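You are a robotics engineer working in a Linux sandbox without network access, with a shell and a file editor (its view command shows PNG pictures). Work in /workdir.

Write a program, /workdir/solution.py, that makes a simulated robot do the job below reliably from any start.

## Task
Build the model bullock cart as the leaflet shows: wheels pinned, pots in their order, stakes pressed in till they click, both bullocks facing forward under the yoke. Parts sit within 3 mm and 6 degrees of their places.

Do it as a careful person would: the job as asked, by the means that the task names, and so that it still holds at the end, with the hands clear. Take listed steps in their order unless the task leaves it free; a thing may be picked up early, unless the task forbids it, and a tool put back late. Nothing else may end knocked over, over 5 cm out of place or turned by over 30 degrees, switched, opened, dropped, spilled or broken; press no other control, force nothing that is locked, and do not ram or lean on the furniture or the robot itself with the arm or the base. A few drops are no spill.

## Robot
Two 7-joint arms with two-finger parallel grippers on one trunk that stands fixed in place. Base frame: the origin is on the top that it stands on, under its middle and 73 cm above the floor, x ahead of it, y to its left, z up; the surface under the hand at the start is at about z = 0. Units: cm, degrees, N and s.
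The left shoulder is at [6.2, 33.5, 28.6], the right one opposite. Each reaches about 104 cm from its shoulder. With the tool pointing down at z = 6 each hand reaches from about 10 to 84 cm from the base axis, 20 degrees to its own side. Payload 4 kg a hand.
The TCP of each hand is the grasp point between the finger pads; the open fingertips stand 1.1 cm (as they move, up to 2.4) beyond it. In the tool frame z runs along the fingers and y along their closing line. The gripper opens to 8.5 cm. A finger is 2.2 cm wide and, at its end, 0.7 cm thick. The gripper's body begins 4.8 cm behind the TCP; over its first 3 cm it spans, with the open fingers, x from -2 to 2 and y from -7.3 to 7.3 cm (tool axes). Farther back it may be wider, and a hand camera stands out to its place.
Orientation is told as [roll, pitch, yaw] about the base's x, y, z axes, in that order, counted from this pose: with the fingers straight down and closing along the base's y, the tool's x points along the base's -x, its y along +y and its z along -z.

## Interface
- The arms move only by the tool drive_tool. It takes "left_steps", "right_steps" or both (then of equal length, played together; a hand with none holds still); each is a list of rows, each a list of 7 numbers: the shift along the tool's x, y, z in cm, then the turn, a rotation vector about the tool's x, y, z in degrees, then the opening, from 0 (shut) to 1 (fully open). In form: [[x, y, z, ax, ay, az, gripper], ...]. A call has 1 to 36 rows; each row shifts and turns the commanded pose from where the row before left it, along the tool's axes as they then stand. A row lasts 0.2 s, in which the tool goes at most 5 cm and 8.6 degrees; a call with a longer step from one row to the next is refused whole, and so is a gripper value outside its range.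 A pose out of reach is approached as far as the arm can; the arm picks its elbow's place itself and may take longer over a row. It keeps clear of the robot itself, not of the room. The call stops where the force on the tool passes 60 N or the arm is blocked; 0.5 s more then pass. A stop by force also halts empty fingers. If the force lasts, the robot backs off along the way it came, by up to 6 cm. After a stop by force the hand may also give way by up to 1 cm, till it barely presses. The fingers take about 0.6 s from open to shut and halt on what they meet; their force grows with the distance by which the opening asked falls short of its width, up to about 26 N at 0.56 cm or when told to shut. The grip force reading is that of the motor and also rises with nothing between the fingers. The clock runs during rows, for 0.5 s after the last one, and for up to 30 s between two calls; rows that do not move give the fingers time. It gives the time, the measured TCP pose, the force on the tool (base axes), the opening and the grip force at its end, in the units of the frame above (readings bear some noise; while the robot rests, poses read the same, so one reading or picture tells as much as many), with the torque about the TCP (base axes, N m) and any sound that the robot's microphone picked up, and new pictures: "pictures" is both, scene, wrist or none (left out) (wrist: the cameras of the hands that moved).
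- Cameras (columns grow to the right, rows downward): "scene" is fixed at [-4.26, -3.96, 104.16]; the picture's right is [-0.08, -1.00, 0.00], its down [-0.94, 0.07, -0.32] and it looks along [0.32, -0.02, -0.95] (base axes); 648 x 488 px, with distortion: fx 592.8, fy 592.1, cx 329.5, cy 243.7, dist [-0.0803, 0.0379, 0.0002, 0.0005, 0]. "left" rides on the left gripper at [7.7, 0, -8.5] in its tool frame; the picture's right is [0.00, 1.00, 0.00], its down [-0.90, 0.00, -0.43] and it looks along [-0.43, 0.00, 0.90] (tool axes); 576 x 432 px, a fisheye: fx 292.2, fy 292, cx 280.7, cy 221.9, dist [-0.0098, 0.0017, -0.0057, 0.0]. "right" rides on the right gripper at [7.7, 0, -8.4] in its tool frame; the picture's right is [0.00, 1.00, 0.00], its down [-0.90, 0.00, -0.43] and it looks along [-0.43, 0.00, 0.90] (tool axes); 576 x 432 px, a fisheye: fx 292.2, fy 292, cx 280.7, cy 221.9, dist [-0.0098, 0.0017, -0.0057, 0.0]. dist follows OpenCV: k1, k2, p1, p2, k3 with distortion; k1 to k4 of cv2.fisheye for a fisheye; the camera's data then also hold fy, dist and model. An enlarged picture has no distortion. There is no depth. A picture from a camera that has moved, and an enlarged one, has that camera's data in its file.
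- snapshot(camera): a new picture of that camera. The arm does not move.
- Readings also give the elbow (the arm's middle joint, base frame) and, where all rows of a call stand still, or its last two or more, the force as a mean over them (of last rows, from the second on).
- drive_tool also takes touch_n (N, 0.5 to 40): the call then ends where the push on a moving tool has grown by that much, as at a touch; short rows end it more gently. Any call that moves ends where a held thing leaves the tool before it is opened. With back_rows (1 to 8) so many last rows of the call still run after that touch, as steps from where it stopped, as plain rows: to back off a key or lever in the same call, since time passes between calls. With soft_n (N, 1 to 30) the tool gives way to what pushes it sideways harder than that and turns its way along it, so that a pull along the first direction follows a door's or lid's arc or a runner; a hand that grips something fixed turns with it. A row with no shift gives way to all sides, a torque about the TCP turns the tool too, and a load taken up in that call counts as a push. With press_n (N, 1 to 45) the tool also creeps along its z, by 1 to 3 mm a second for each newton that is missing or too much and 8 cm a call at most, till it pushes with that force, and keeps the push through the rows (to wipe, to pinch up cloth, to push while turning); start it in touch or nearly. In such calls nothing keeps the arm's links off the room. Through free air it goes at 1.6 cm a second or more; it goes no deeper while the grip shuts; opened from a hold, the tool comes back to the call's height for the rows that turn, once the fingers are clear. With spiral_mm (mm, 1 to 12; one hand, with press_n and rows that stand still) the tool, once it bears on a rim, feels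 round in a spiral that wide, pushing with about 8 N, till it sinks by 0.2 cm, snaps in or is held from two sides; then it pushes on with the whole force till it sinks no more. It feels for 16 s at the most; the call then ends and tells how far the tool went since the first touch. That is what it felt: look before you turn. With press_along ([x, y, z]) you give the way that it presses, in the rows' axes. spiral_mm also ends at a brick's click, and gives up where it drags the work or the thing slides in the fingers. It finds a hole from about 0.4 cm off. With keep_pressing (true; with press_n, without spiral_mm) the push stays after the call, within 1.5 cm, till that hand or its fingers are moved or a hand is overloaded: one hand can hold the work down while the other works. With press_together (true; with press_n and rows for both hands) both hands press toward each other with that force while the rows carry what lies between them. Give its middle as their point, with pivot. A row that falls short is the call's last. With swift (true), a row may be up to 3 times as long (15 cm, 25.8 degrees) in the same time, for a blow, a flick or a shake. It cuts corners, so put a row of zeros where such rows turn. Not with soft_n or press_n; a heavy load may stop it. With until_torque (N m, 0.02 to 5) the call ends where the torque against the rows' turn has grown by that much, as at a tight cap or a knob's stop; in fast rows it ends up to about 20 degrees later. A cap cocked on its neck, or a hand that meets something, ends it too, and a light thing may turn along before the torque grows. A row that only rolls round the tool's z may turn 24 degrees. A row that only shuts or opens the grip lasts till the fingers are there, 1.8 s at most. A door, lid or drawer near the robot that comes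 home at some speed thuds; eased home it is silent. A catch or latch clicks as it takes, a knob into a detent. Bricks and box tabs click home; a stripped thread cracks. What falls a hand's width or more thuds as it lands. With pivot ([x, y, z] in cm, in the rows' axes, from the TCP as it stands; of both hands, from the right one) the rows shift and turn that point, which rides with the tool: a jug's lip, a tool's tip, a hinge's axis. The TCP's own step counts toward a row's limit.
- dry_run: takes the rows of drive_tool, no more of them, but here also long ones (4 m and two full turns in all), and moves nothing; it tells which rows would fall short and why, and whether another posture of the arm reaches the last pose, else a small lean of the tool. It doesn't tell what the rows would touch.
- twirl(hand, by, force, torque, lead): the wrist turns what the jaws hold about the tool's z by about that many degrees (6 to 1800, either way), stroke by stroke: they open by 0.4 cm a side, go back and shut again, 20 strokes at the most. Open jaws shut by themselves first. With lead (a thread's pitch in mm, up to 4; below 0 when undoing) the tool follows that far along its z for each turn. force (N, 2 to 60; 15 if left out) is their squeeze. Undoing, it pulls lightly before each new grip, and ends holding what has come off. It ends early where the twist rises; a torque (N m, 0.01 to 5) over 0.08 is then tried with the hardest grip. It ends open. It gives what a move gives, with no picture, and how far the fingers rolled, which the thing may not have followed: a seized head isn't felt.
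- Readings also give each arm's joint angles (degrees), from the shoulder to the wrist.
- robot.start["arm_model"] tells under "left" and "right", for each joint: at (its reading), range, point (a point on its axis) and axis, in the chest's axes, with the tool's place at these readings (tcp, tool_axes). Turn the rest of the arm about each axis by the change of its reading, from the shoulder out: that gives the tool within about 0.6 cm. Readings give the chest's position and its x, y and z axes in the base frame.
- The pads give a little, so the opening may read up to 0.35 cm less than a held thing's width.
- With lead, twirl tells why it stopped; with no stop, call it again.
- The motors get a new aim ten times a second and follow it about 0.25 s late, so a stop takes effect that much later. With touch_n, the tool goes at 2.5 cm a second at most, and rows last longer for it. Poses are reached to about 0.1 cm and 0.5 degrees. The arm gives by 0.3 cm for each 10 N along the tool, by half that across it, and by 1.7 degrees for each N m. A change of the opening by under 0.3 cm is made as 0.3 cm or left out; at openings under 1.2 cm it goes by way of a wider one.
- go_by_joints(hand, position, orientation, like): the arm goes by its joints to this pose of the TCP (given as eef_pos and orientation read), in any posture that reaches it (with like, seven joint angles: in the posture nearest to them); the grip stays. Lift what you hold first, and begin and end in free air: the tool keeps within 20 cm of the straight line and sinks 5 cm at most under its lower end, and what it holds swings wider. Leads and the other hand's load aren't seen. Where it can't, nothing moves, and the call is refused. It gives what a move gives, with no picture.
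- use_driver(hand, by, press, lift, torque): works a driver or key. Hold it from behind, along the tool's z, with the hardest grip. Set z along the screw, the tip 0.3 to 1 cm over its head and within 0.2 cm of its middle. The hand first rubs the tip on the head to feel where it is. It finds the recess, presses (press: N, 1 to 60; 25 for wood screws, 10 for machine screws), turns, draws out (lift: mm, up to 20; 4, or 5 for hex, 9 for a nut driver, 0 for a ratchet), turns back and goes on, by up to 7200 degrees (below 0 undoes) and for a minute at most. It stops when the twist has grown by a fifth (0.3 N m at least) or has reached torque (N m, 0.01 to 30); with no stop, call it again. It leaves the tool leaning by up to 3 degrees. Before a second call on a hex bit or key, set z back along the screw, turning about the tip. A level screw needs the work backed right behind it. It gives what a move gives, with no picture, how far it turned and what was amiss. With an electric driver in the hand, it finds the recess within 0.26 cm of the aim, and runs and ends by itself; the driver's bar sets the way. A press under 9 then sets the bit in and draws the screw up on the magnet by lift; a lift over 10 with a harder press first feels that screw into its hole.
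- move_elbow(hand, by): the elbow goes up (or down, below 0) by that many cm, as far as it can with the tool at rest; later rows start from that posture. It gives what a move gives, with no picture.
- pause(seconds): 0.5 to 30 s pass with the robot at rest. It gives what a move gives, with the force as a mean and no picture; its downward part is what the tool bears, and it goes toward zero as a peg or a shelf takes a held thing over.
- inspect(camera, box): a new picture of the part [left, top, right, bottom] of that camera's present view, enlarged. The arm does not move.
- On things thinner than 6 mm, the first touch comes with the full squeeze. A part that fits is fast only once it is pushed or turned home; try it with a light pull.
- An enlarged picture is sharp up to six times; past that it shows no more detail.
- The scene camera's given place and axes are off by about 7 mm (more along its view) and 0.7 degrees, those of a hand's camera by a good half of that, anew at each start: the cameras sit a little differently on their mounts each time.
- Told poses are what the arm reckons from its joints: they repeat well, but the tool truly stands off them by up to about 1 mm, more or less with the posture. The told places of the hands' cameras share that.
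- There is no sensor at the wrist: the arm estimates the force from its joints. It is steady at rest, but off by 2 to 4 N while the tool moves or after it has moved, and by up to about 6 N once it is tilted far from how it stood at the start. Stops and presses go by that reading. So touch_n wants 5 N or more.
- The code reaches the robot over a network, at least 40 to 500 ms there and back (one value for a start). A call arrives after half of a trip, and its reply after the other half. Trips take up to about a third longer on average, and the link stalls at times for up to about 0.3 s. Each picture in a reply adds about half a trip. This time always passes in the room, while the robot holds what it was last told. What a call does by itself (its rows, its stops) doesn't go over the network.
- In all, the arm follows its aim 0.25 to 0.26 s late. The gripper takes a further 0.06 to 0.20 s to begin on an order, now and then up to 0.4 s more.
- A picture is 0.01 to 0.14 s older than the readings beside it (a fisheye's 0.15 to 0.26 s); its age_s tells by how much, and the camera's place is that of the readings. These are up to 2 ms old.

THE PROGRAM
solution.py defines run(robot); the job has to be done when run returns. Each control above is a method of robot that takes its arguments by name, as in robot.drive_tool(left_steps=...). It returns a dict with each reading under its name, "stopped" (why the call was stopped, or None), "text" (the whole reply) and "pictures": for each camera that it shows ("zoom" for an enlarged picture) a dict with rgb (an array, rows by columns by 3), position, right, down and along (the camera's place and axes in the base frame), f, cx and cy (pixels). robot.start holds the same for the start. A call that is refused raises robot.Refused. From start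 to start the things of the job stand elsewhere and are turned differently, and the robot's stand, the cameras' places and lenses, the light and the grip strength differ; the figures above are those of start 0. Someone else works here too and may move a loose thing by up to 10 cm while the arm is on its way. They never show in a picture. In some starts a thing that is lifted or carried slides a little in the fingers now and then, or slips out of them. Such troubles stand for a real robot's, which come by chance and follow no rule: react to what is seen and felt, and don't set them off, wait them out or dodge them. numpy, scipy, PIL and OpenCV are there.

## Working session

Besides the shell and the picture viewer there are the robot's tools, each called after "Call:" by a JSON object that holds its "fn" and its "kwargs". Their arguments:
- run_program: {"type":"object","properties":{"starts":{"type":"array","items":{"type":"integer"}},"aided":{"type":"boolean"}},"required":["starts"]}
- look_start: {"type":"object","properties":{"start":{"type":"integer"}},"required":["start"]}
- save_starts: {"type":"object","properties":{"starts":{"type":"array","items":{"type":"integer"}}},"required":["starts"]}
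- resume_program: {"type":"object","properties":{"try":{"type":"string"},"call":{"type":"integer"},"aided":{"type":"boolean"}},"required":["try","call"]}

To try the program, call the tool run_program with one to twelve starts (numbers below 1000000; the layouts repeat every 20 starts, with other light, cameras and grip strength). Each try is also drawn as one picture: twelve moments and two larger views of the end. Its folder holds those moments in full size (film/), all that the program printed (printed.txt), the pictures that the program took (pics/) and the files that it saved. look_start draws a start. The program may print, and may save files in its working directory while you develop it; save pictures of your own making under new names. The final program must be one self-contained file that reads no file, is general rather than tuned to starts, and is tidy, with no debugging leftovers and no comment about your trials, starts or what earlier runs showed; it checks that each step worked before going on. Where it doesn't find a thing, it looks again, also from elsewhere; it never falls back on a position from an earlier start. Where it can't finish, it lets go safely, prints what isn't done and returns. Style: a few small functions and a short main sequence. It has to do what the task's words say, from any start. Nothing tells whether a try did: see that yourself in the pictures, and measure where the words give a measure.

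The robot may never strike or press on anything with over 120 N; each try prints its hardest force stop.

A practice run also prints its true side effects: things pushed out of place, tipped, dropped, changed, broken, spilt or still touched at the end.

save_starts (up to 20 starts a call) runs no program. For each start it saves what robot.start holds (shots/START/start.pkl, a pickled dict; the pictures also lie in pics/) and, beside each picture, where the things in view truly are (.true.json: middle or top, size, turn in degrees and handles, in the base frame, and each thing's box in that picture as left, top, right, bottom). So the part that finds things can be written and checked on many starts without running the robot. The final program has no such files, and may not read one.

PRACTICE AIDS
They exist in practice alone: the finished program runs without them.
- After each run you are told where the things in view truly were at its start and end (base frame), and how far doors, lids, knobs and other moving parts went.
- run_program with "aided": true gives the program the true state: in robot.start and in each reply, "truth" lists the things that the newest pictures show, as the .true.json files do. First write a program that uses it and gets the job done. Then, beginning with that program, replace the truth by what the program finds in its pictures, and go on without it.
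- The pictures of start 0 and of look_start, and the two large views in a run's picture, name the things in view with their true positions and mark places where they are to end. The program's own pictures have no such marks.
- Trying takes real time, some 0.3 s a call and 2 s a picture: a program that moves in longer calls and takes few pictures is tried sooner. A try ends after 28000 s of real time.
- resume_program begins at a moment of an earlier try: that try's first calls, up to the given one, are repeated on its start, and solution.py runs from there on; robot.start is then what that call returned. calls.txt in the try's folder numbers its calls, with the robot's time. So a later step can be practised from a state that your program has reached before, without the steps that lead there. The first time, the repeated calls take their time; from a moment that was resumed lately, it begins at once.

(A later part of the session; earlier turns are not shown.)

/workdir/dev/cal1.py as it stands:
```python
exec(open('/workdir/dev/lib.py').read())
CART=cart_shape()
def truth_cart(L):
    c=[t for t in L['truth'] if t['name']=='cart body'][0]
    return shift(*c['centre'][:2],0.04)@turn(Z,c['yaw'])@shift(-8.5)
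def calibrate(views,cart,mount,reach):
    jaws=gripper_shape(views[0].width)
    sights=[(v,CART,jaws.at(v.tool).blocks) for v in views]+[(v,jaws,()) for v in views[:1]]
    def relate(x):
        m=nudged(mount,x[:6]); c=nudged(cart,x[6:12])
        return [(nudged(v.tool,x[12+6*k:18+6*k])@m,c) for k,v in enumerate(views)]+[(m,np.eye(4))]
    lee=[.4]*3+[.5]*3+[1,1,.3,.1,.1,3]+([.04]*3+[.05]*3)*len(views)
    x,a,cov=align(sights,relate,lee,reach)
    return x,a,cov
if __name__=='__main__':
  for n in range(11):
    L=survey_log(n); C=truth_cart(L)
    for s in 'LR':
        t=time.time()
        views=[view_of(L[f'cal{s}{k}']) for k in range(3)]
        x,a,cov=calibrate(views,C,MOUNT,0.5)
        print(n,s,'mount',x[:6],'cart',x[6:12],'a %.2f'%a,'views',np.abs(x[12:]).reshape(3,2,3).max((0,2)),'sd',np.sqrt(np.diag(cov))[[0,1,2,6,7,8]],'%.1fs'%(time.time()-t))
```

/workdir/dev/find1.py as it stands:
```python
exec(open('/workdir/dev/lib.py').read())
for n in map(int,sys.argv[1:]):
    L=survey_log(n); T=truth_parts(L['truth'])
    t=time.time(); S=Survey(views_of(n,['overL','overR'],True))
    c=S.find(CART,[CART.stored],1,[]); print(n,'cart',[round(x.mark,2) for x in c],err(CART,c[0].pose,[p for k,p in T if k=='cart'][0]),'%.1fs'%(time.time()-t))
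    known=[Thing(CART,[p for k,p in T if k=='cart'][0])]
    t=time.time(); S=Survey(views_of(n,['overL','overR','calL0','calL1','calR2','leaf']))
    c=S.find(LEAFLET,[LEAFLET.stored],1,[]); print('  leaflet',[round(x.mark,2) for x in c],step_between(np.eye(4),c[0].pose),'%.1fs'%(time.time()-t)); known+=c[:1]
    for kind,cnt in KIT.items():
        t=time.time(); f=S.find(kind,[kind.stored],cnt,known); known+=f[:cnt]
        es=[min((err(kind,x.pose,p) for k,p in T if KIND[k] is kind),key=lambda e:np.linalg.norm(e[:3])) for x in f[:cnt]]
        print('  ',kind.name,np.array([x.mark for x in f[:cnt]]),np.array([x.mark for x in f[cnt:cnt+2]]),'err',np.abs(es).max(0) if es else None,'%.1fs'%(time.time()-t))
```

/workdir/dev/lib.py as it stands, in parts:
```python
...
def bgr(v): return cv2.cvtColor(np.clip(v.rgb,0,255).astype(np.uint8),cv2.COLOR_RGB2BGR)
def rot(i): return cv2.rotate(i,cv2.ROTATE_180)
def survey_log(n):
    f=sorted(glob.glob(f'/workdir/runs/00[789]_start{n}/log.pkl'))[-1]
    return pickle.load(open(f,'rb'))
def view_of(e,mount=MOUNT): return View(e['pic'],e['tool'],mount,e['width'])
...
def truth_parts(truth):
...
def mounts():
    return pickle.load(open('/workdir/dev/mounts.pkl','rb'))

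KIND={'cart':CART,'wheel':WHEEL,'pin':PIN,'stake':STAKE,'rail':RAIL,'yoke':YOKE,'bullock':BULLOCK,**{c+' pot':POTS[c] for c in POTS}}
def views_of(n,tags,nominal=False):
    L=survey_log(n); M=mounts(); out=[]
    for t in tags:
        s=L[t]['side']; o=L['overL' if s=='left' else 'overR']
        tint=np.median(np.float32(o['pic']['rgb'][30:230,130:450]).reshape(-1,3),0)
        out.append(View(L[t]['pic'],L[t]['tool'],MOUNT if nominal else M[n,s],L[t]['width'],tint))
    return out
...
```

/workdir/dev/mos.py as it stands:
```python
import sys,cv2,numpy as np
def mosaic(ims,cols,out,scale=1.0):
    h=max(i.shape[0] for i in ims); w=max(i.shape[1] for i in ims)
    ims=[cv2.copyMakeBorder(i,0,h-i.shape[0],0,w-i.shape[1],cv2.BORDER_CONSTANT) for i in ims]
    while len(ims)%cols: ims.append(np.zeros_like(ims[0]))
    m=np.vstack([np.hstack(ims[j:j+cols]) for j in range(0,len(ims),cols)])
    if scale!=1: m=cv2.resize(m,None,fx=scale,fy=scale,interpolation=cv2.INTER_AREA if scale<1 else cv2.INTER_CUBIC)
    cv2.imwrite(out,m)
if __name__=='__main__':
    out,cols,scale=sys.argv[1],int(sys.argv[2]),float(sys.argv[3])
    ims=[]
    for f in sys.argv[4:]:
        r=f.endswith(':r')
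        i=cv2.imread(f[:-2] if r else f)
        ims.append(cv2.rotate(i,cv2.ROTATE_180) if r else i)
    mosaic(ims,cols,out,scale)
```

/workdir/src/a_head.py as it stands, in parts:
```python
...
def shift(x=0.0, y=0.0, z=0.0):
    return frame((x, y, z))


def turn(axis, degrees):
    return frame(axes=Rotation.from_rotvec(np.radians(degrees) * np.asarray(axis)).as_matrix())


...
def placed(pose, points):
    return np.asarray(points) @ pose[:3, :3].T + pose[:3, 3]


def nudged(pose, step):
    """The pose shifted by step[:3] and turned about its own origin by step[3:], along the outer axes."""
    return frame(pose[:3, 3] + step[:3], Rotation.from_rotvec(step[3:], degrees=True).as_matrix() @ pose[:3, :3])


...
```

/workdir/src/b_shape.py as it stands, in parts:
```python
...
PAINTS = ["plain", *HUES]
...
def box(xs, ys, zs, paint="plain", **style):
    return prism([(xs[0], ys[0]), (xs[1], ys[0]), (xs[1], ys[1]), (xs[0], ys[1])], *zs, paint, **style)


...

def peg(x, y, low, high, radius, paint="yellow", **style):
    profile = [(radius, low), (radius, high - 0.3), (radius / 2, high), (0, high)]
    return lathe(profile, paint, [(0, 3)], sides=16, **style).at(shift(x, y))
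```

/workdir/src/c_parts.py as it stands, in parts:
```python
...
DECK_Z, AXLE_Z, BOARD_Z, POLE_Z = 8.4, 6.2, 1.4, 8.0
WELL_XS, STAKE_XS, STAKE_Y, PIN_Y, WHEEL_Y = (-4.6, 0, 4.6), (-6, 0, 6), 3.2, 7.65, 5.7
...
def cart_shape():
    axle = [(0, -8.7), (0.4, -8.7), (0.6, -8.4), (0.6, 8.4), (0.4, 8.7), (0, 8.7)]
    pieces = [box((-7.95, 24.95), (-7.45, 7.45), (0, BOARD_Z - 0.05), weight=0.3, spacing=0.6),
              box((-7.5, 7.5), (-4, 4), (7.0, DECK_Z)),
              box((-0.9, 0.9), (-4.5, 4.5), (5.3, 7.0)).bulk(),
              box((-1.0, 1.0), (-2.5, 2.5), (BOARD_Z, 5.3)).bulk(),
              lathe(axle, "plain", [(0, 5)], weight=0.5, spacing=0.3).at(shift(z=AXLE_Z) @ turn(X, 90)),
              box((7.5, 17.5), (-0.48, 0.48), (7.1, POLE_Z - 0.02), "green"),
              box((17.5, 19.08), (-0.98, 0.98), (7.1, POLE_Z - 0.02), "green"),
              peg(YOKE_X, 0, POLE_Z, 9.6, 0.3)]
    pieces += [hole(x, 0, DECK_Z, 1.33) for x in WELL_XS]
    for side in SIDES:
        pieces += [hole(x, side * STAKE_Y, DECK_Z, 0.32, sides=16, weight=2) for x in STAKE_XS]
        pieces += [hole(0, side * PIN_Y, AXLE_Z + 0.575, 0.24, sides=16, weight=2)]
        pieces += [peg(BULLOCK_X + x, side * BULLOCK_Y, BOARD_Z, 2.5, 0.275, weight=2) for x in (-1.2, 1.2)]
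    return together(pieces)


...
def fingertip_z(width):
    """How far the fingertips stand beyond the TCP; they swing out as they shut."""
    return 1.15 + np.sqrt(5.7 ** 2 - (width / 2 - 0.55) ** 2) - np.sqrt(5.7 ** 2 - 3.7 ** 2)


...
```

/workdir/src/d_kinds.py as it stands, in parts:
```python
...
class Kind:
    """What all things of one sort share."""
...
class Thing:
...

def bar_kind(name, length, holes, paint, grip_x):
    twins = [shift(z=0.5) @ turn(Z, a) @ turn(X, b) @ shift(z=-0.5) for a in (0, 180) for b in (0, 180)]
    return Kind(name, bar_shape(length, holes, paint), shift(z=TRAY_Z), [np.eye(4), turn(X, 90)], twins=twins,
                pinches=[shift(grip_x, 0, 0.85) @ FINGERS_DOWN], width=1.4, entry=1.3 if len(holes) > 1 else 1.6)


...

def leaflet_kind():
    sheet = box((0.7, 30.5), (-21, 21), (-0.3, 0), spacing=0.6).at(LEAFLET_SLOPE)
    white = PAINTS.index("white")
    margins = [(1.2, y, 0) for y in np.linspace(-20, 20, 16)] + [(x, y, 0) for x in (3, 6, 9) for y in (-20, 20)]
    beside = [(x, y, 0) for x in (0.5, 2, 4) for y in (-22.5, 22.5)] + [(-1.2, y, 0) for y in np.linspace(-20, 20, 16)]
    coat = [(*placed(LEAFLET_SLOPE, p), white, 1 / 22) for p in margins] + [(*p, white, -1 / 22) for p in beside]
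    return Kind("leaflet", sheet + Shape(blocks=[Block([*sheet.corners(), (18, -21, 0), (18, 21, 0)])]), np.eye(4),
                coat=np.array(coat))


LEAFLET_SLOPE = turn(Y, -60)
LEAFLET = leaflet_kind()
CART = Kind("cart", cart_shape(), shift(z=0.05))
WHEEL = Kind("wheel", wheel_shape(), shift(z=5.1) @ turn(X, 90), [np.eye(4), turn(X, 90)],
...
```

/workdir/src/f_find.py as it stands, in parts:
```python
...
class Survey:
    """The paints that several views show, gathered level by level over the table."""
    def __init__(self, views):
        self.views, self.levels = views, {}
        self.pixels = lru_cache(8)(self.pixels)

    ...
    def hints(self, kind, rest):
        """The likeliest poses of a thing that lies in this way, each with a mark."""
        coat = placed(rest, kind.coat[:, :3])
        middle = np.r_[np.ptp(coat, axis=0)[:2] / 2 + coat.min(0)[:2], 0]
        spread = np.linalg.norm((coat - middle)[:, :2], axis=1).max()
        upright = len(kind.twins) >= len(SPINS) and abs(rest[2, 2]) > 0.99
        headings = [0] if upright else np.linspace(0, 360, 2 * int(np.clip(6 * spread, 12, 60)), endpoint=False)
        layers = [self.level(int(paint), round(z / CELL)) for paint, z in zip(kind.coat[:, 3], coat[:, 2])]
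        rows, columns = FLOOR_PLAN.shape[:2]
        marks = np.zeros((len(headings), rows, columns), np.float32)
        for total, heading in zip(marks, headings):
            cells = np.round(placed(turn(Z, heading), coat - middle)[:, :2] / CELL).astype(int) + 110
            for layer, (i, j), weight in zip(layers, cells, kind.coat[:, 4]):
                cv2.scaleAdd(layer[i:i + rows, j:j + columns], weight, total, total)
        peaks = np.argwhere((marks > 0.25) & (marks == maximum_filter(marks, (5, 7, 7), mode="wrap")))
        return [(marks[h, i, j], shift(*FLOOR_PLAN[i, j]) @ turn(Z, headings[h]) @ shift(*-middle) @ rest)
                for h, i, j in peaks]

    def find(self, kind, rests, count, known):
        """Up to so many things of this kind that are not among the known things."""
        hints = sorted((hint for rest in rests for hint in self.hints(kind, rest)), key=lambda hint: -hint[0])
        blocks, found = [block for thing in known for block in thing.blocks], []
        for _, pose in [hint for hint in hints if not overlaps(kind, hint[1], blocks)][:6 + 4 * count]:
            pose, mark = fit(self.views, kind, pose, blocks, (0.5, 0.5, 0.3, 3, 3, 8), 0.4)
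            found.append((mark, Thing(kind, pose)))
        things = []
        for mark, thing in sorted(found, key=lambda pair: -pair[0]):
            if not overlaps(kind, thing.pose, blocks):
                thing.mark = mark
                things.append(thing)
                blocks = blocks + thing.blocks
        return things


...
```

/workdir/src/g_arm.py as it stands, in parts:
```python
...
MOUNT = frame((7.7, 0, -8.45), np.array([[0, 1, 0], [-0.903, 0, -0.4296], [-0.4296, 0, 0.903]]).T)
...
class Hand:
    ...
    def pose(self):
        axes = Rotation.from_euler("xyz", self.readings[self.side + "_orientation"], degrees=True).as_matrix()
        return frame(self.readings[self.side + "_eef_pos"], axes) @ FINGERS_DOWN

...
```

View /workdir/v/s.png

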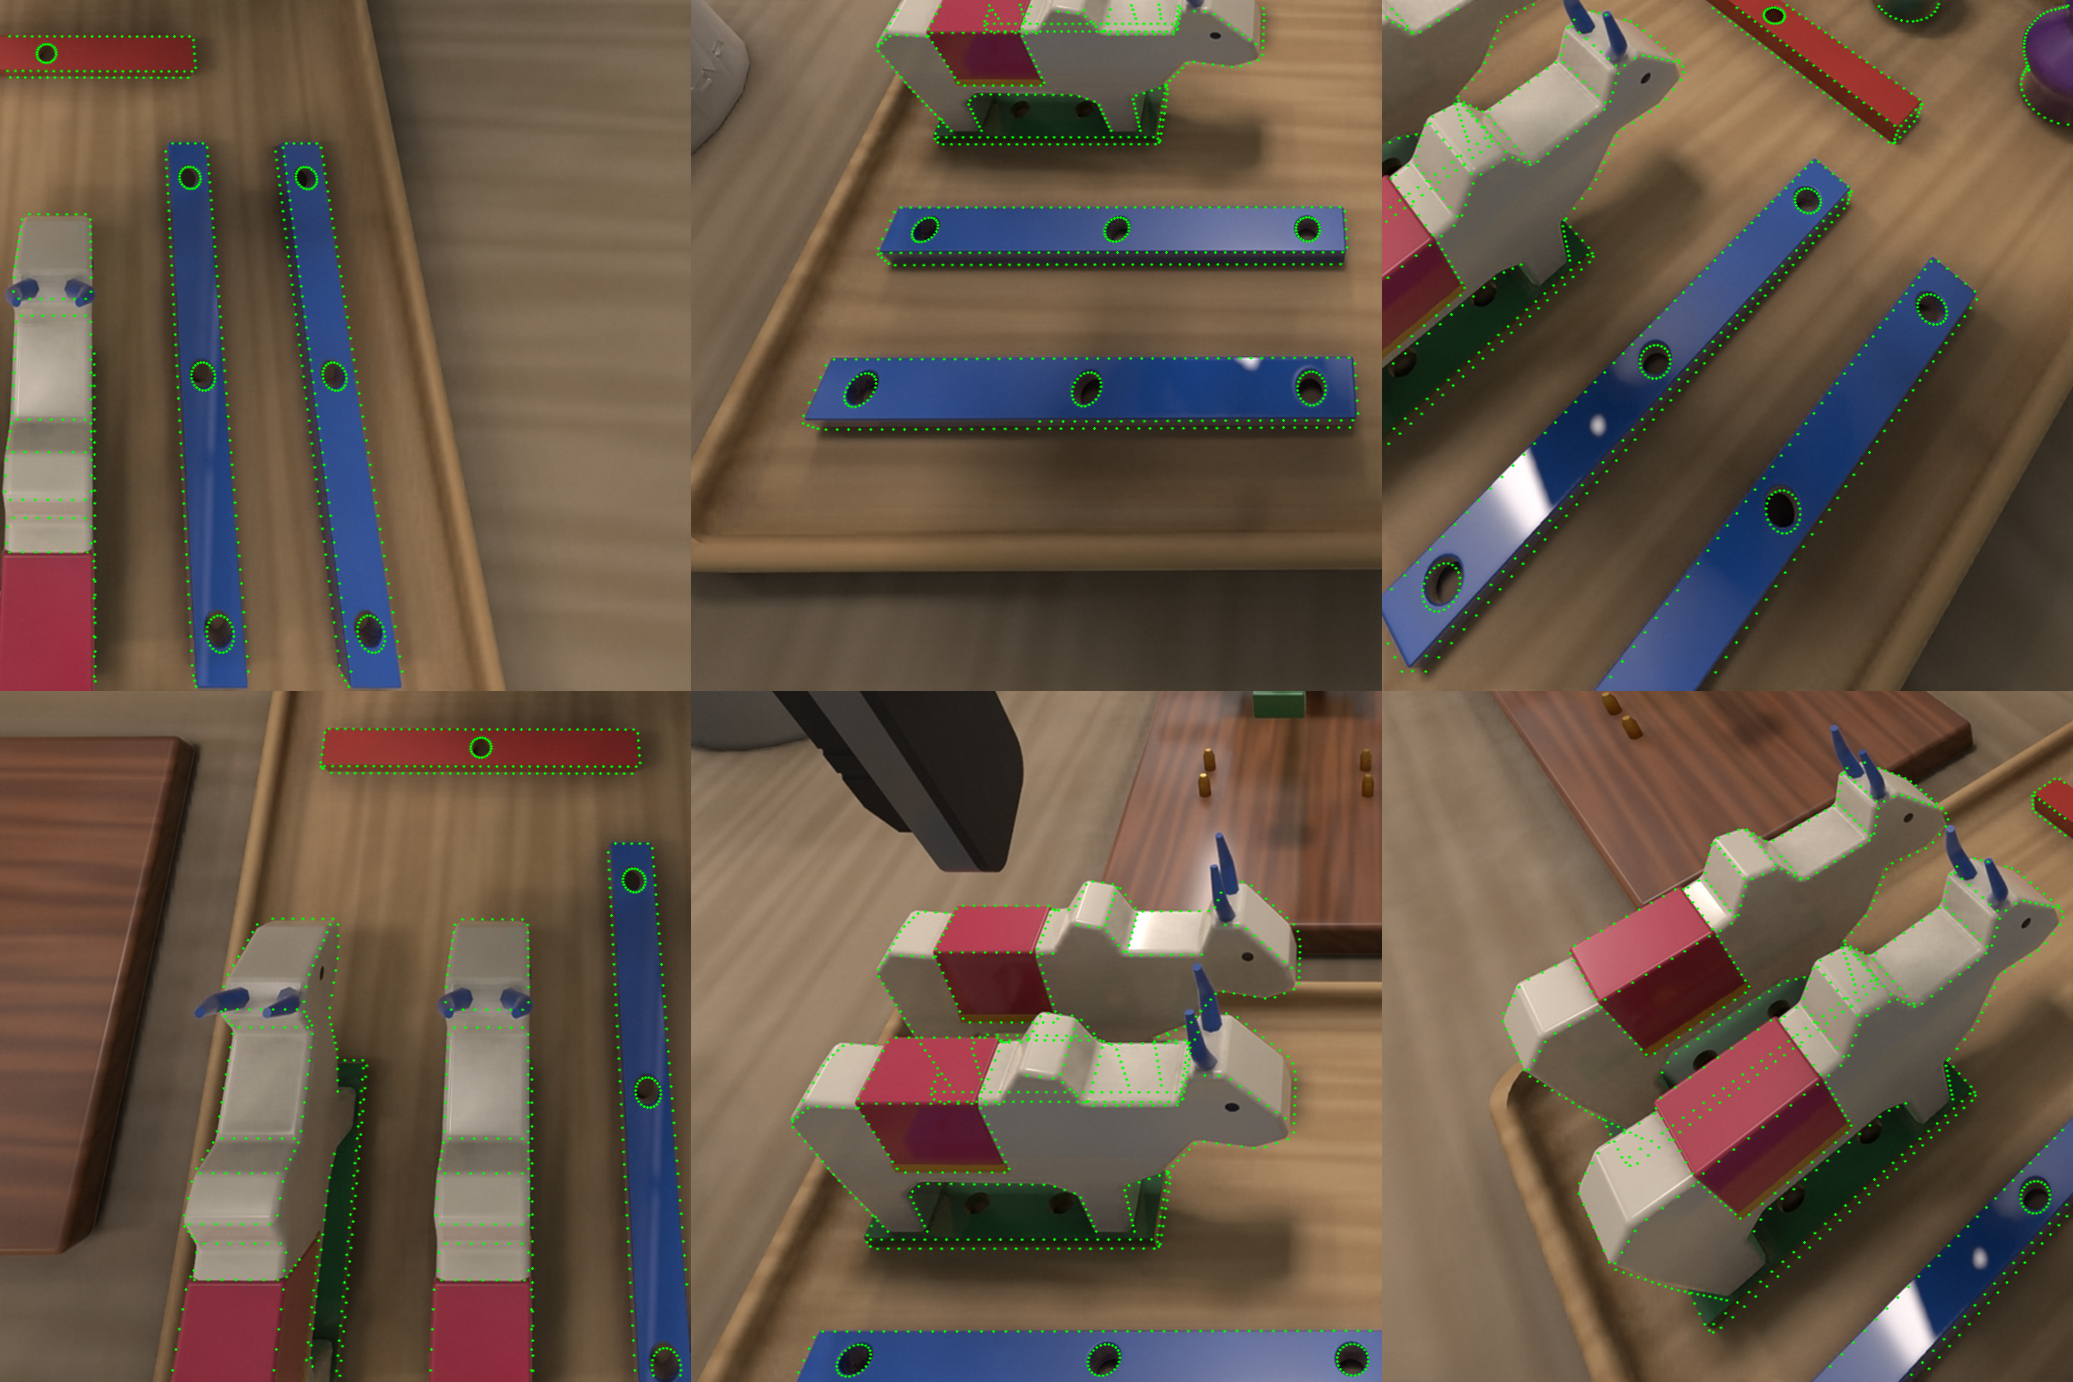

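```bash
cd /workdir && python3 - <<'E'
s=open('src/c_parts.py').read()
s=s.replace(', "green"),\n              box((17.5, 19.08), (-0.98, 0.98), (7.1, POLE_Z - 0.02), "green"),','),\n              box((17.5, 19.08), (-0.98, 0.98), (7.1, POLE_Z - 0.02)),')
s=s.replace('return 1.15 + np.sqrt','return 1.2 + np.sqrt')
open('src/c_parts.py','w').write(s)
s=open('src/b_shape.py').read()
s=s.replace('def peg(x, y, low, high, radius, paint="yellow", **style):','def peg(x, y, low, high, radius, paint="plain", **style):')
open('src/b_shape.py','w').write(s)
s=open('src/d_kinds.py').read()
s=s.replace('''CART = Kind("cart", cart_shape(), shift(z=0.05))''','''CART = cart_kind()''')
s=s.replace('''def leaflet_kind():''','''def cart_kind():
    green = [(x, 0, POLE_Z) for x in np.arange(8, 19, 0.5)] + [(x, y, 8.2) for x in WELL_XS for y in (-0.6, 0, 0.6)]
    bare = [(x, 0, DECK_Z) for x in (-6.8, -2.3, 2.3, 6.4, 6.8)] + [(x, 0, POLE_Z) for x in (19.8, 20.2, 20.6)]
    return Kind("cart", cart_shape(), shift(z=0.04), coat=pattern("green", green, bare))


def leaflet_kind():''')
s=s.replace('''    white = PAINTS.index("white")
''','')
s=s.replace('''    coat = [(*placed(LEAFLET_SLOPE, p), white, 1 / 22) for p in margins] + [(*p, white, -1 / 22) for p in beside]
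''','')
s=s.replace('coat=np.array(coat))','coat=pattern("white", placed(LEAFLET_SLOPE, margins), beside))')
s=s.replace('''def bar_kind(''','''def pattern(paint, painted, bare):
    """A coat made of points that show the paint and points that do not."""
    return np.array([(*point, PAINTS.index(paint), sign / len(painted))
                     for points, sign in ((painted, 1), (bare, -1)) for point in points])


def bar_kind(''')
open('src/d_kinds.py','w').write(s)
s=open('src/f_find.py').read()
s=s.replace('''        coat = placed(rest, kind.coat[:, :3])
''','''        coat = np.c_[placed(rest, kind.coat[:, :3]), kind.coat[:, 3:]]
        coat = coat[np.argsort(coat[:, 2])]
''')
s=s.replace('''        middle = np.r_[np.ptp(coat, axis=0)[:2] / 2 + coat.min(0)[:2], 0]
        spread = np.linalg.norm((coat - middle)[:, :2], axis=1).max()
''','''        middle = np.r_[(coat.min(0) + coat.max(0))[:2] / 2, 0]
        spread = np.linalg.norm(coat[:, :2] - middle[:2], axis=1).max()
''')
s=s.replace("for paint, z in zip(kind.coat[:, 3], coat[:, 2])]","for z, paint in coat[:, 2:4]]")
s=s.replace("placed(turn(Z, heading), coat - middle)","placed(turn(Z, heading), coat[:, :3] - middle)").replace("zip(layers, cells, kind.coat[:, 4])","zip(layers, cells, coat[:, 4])")
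s=s.replace("lru_cache(8)","lru_cache(2)")
s=s.replace("(0.5, 0.5, 0.3, 3, 3, 8)","(0.5, 0.5, 0.03, 0.2, 0.2, 8)")
open('src/f_find.py','w').write(s)
E
sed -i 's/CART=cart_shape()/CS=cart_shape()/; s/(v,CART,jaws/(v,CS,jaws/' dev/cal1.py
python3 - <<'E'
exec(open('/workdir/dev/cal1.py').read().split("if __name__")[0])
M={};zs=[];ms=[]
for n in range(11):
    L=survey_log(n); C=truth_cart(L)
    for s in 'LR':
        x,a,cov=calibrate([view_of(L[f'cal{s}{k}']) for k in range(3)],C,MOUNT,0.5)
        M[n,{'L':'left','R':'right'}[s]]=nudged(MOUNT,x[:6]); zs.append(x[8]); ms.append(x[:6])
pickle.dump(M,open('dev/mounts.pkl','wb')); print(np.mean(zs),np.std(zs),np.mean(ms,0),np.std(ms,0))
E
sed -i 's/\[round(x.mark,2) for x in c\]/np.array([x.mark for x in c[:3]])/g' dev/find1.py
python3 dev/find1.py 0 1 2 3 4 5 6 7 8 9 10 > v/find.txt; grep -E "cart|leaflet" v/find.txt | cut -c1-110; for k in wheel bullock rail yoke pot stake linchpin; do grep $k v/find.txt | python3 -c "
import sys,re,numpy as np
lo=[];hi=[];E=[];T=[]
for l in sys.stdin:
    a=[np.array(x.split(),float) for x in re.findall(r'\[(.*?)\]',l)]; lo.append(a[0].min() if len(a[0]) else 0); hi.append(a[1].max() if len(a[1]) else 0); E.append(a[2]); T.append(float(l.split()[-1][:-1]))
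print('$k','true min',np.sort(lo)[:3],'false max',np.sort(hi)[-3:],'err',np.max(E,0),max(T))"; done
```

```text
0.009720769683959506 0.02453316104546691 [-0.06 -0.03  0.12 -0.06 -0.23  0.01] [0.3  0.27 0.42 0.25 0.21 0.22]
0 cart [0.77] [-0.58  0.25  0.43 -0.14  0.16  0.3 ] 0.9s
  leaflet [0.99 0.57 0.53] [48.08 -5.83 -0.09  0.03  0.26  1.08] 1.3s
1 cart [0.59] [-0.28 -0.13  0.12 -0.43 -0.14 -0.53] 0.9s
  leaflet [1.   0.22 0.22] [48.21 -0.68 -0.06  0.03  0.08 -0.16] 1.4s
2 cart [0.79 0.41] [ 0.13 -0.01 -0.16  0.24  0.27 -0.57] 0.9s
  leaflet [0.93 0.62 0.5 ] [47.85 -5.37 -0.07 -0.01  0.15 -0.85] 1.2s
3 cart [0.57 0.37 0.33] [-0.34 -0.04 -0.24 -0.14  0.28  0.9 ] 0.8s
  leaflet [0.98 0.59 0.18] [52.72  0.28 -0.07  0.07  0.31  0.02] 1.1s
4 cart [0.86 0.29 0.28] [-0.14 -0.39 -0.01 -0.18  0.24  0.79] 0.8s
  leaflet [0.94 0.31 0.3 ] [ 52.82 -14.75  -0.06  -0.08   0.16  -0.04] 1.2s
5 cart [0.49] [-0.11 -0.3   0.1  -0.11  0.65 -1.43] 0.7s
  leaflet [0.85 0.53 0.5 ] [47.63  0.27 -0.07  0.15  0.26 -0.06] 1.2s
6 cart [0.72 0.35] [-0.19 -0.39 -0.22  0.34  0.21 -0.29] 0.8s
  leaflet [0.94 0.65 0.27] [52.12  5.85 -0.07 -0.13  0.22  0.12] 1.2s
7 cart [0.76 0.39 0.37] [-0.24  0.11 -0.32  0.55  0.12 -0.18] 1.0s
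  leaflet [0.99 0.6  0.53] [ 52.88 -12.7   -0.08  -0.01   0.17   0.59] 1.3s
8 cart [0.57] [-0.8  -0.21  0.04 -0.27  0.17  0.08] 1.0s
  leaflet [0.99 0.36 0.24] [ 48.21 -10.56  -0.06  -0.12   0.19   0.72] 1.3s
9 cart [0.59 0.33] [-0.45 -0.62  0.16 -0.74  0.16 -0.24] 1.1s
  leaflet [0.98 0.18 0.18] [ 42.71 -14.73  -0.04   0.01   0.11   0.13] 1.3s
10 cart [0.58] [ 0.07 -0.41  0.08 -0.08  0.1   0.4 ] 1.0s
  leaflet [0.99 0.58 0.17] [52.21 -8.95 -0.07  0.02  0.14 -1.15] 1.2s
wheel true min [0.4  0.42 0.44] false max [0.17 0.18 0.22] err [0.13 0.12 0.11 0.29 0.01 1.09] 2.1
bullock true min [0.03 0.19 0.21] false max [0.06 0.1  0.13] err [46.17 78.19  0.13  0.27  0.17 94.59] 45.2
rail true min [0.5  0.67 0.69] false max [0.09 0.09 0.13] err [0.2  0.24 0.16 0.1  0.35 0.47] 1.3
yoke true min [0.43 0.62 0.62] false max [0.07 0.07 0.09] err [0.1  0.23 0.09 0.15 0.08 1.19] 0.9
pot true min [0.42 0.44 0.53] false max [0.   0.05 0.07] err [0.23 0.19 0.11 0.05 0.07 0.  ] 0.8
stake true min [0.55 0.57 0.59] false max [0.16 0.16 0.19] err [0.17 0.27 0.06 0.19 0.14 0.  ] 1.1
linchpin true min [0.27 0.33 0.35] false max [0.47 0.49 0.7 ] err [9.42 8.23 0.02 0.02 0.06 0.  ] 0.5
```

```bash
cd /workdir && grep -nE "bullock|linchpin" v/find.txt | cut -c1-120; python3 - <<'E'
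exec(open('/workdir/dev/lib.py').read())
COL=np.array([[0,0,0],[255,0,0],[255,100,180],[160,0,255],[0,60,255],[0,220,220],[0,200,0],[255,255,0],[255,128,0],[200,200,200]])
ims=[]
for n,t in((4,'overR'),(6,'overR'),(4,'calL1'),(9,'overL')):
    v=views_of(n,[t])[0]; P=v.paints
    im=np.clip(np.einsum('khw,kc->hwc',P,COL)+P[0][...,None]*30,0,255).astype(np.uint8)[...,::-1]
    ims+= [rot(bgr(v)),rot(np.ascontiguousarray(im))]
mosaic(ims,4,'v/s.png',0.85)
E
```

```text
4:   bullock [0.53 0.25] [0.06 0.02] err [0.12 0.03 0.11 0.12 0.11 0.17] 10.5s
11:   linchpin [0.42 0.4 ] [0. 0.] err [0.1  0.1  0.   0.01 0.01 0.  ] 0.4s
15:   bullock [0.46 0.27] [0.1  0.03] err [0.08 0.04 0.05 0.17 0.07 0.24] 11.8s
22:   linchpin [0.74 0.73] [0.35 0.29] err [4.82 7.42 0.   0.   0.   0.  ] 0.5s
26:   bullock [0.52 0.28] [0.05 0.  ] err [0.02 0.09 0.04 0.21 0.16 0.09] 6.2s
33:   linchpin [0.45 0.27] [0.21 0.  ] err [9.42 7.35 0.02 0.   0.01 0.  ] 0.3s
37:   bullock [0.45 0.23] [0.04 0.04] err [0.1  0.13 0.12 0.13 0.09 0.74] 45.2s
44:   linchpin [0.8  0.64] [0.49 0.46] err [8.99 8.23 0.01 0.   0.   0.  ] 0.4s
48:   bullock [0.44 0.23] [0.03 0.02] err [0.11 0.04 0.11 0.17 0.17 0.47] 1.6s
55:   linchpin [0.39 0.35] [0. 0.] err [0.15 0.04 0.02 0.01 0.06 0.  ] 0.3s
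59:   bullock [0.43 0.21] [0.13 0.04] err [0.19 0.26 0.13 0.08 0.07 0.12] 39.5s
66:   linchpin [0.79 0.7 ] [0.7  0.37] err [9.02 7.55 0.   0.   0.   0.  ] 0.4s
70:   bullock [0.49 0.22] [0.03 0.02] err [0.17 0.08 0.1  0.13 0.09 0.47] 10.4s
77:   linchpin [0.41 0.4 ] [0.02 0.  ] err [0.09 0.14 0.01 0.02 0.02 0.  ] 0.4s
81:   bullock [0.51 0.28] [0.05 0.03] err [0.06 0.11 0.06 0.04 0.1  0.29] 1.9s
88:   linchpin [0.68 0.48] [0.47] err [5.41 5.05 0.   0.02 0.01 0.  ] 0.3s
92:   bullock [0.6  0.25] [0.03 0.03] err [0.13 0.01 0.07 0.08 0.06 0.13] 2.1s
99:   linchpin [0.44 0.38] [0.18 0.17] err [0.11 0.15 0.01 0.02 0.01 0.  ] 0.4s
103:   bullock [0.53 0.03] [0.03 0.02] err [46.17 78.19  0.08  0.08  0.12 94.59] 2.1s
110:   linchpin [0.43 0.33] [0.] err [0.05 0.11 0.01 0.01 0.03 0.  ] 0.4s
114:   bullock [0.55 0.19] [0.05 0.04] err [0.08 0.1  0.07 0.27 0.04 0.6 ] 1.8s
121:   linchpin [0.4  0.38] [0.33 0.  ] err [4.93 4.81 0.01 0.01 0.01 0.  ] 0.5s
```

View /workdir/v/s.png

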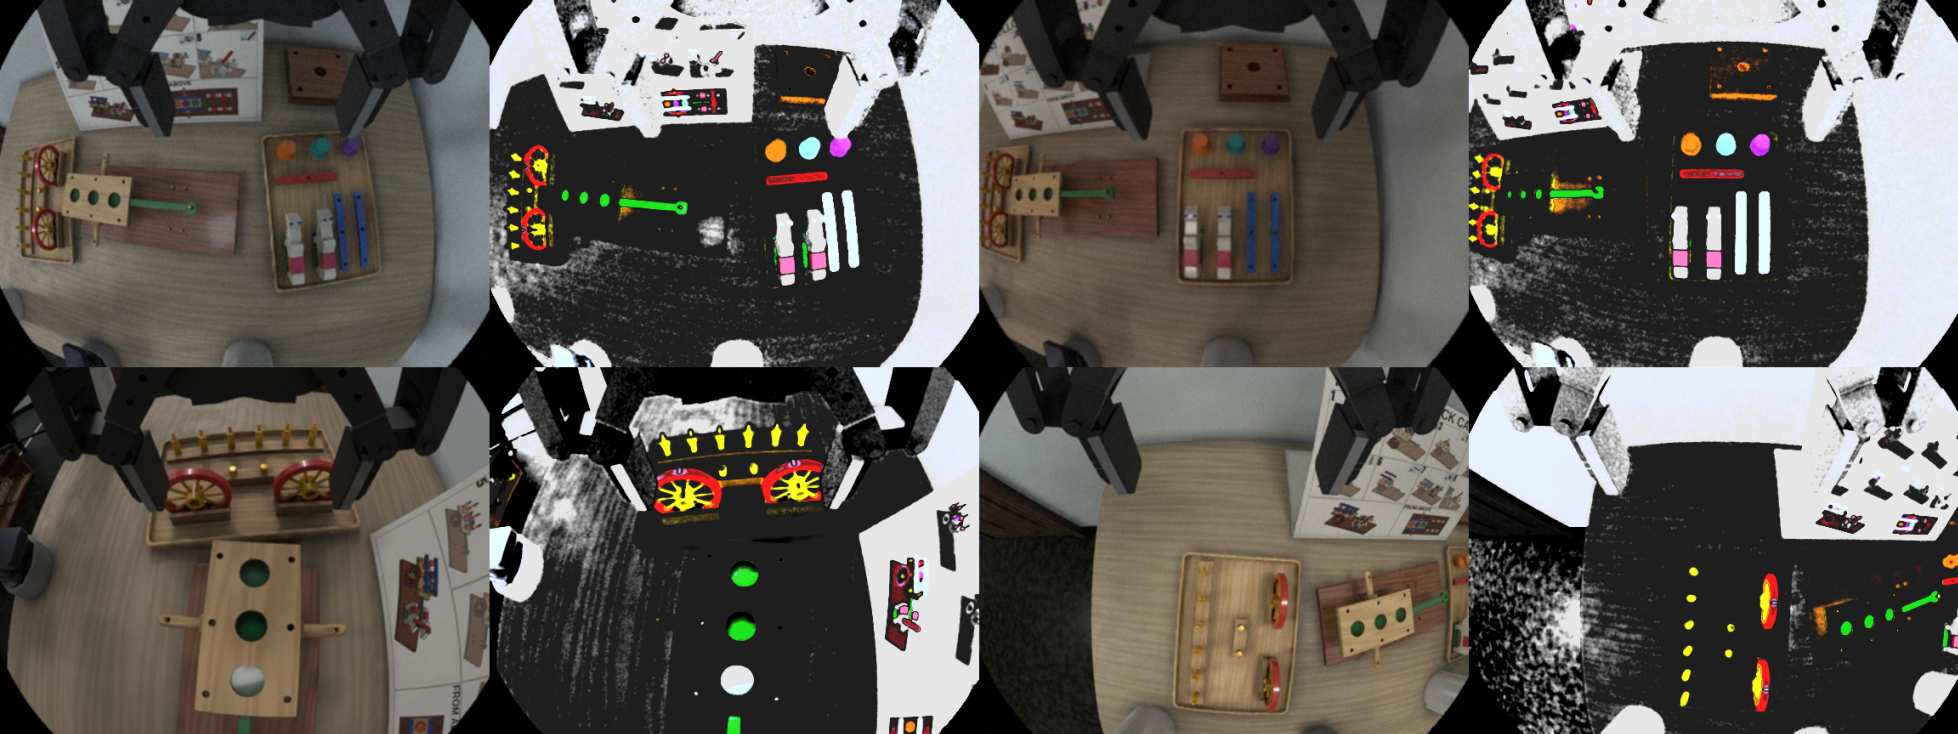

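```bash
cd /workdir && python3 - <<'E'
exec(open('/workdir/dev/lib.py').read())
n=3
L=survey_log(n); T=truth_parts(L['truth'])
S=Survey(views_of(n,['overL','overR','calL0','calL1','calR2','leaf']))
known=[Thing(KIND[k],p) for k,p in T if k!='pin']
print([p[:3,3] for k,p in T if k in('stake','pin')])
for t in S.find(PIN,[PIN.stored],2,known): print(t.mark,t.pose[:3,3])
print(PIN.coat[::4])
E
```

```text
[array([34.3, 31.4,  2.4]), array([38.7, 31.5,  2.4]), array([25.3, 37.7,  1.5]), array([29.7, 37.9,  1.5]), array([34.1, 38.1,  1.5]), array([38.5, 38.3,  1.5]), array([42.89, 38.5 ,  1.5 ]), array([47.29, 38.7 ,  1.5 ])]
0.7597633147597384 [24.94 38.65  2.4 ]
0.485574638775357 [38.76 31.5   2.4 ]
0.44399357750640667 [34.38 31.28  2.39]
0.0 [44.65 28.9   2.4 ]
0.0 [44.58 26.93  2.4 ]
0.0 [29.28 26.33  2.4 ]
0.0 [30.33 26.97  2.4 ]
[[-0.02  0.04 -1.35  7.    0.02]
 [-0.02  0.08 -1.38  7.    0.02]
 [-0.01 -0.05 -1.15  7.    0.02]
 [ 0.05 -0.01 -0.91  7.    0.02]
 [ 0.01  0.05 -0.54  7.    0.02]
 [-0.05  0.01 -0.3   7.    0.02]
 [-0.05 -0.41  0.23  7.    0.02]
 [ 0.32 -0.17  0.17  7.    0.02]
 [-0.09  0.33  0.75  7.    0.02]
 [-0.24 -0.24  0.38  7.    0.02]
 [ 0.26 -0.25  0.97  7.    0.02]
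 [ 0.29 -0.22  0.97  7.    0.02]
 [-0.11 -0.4   0.95  7.    0.02]]
```

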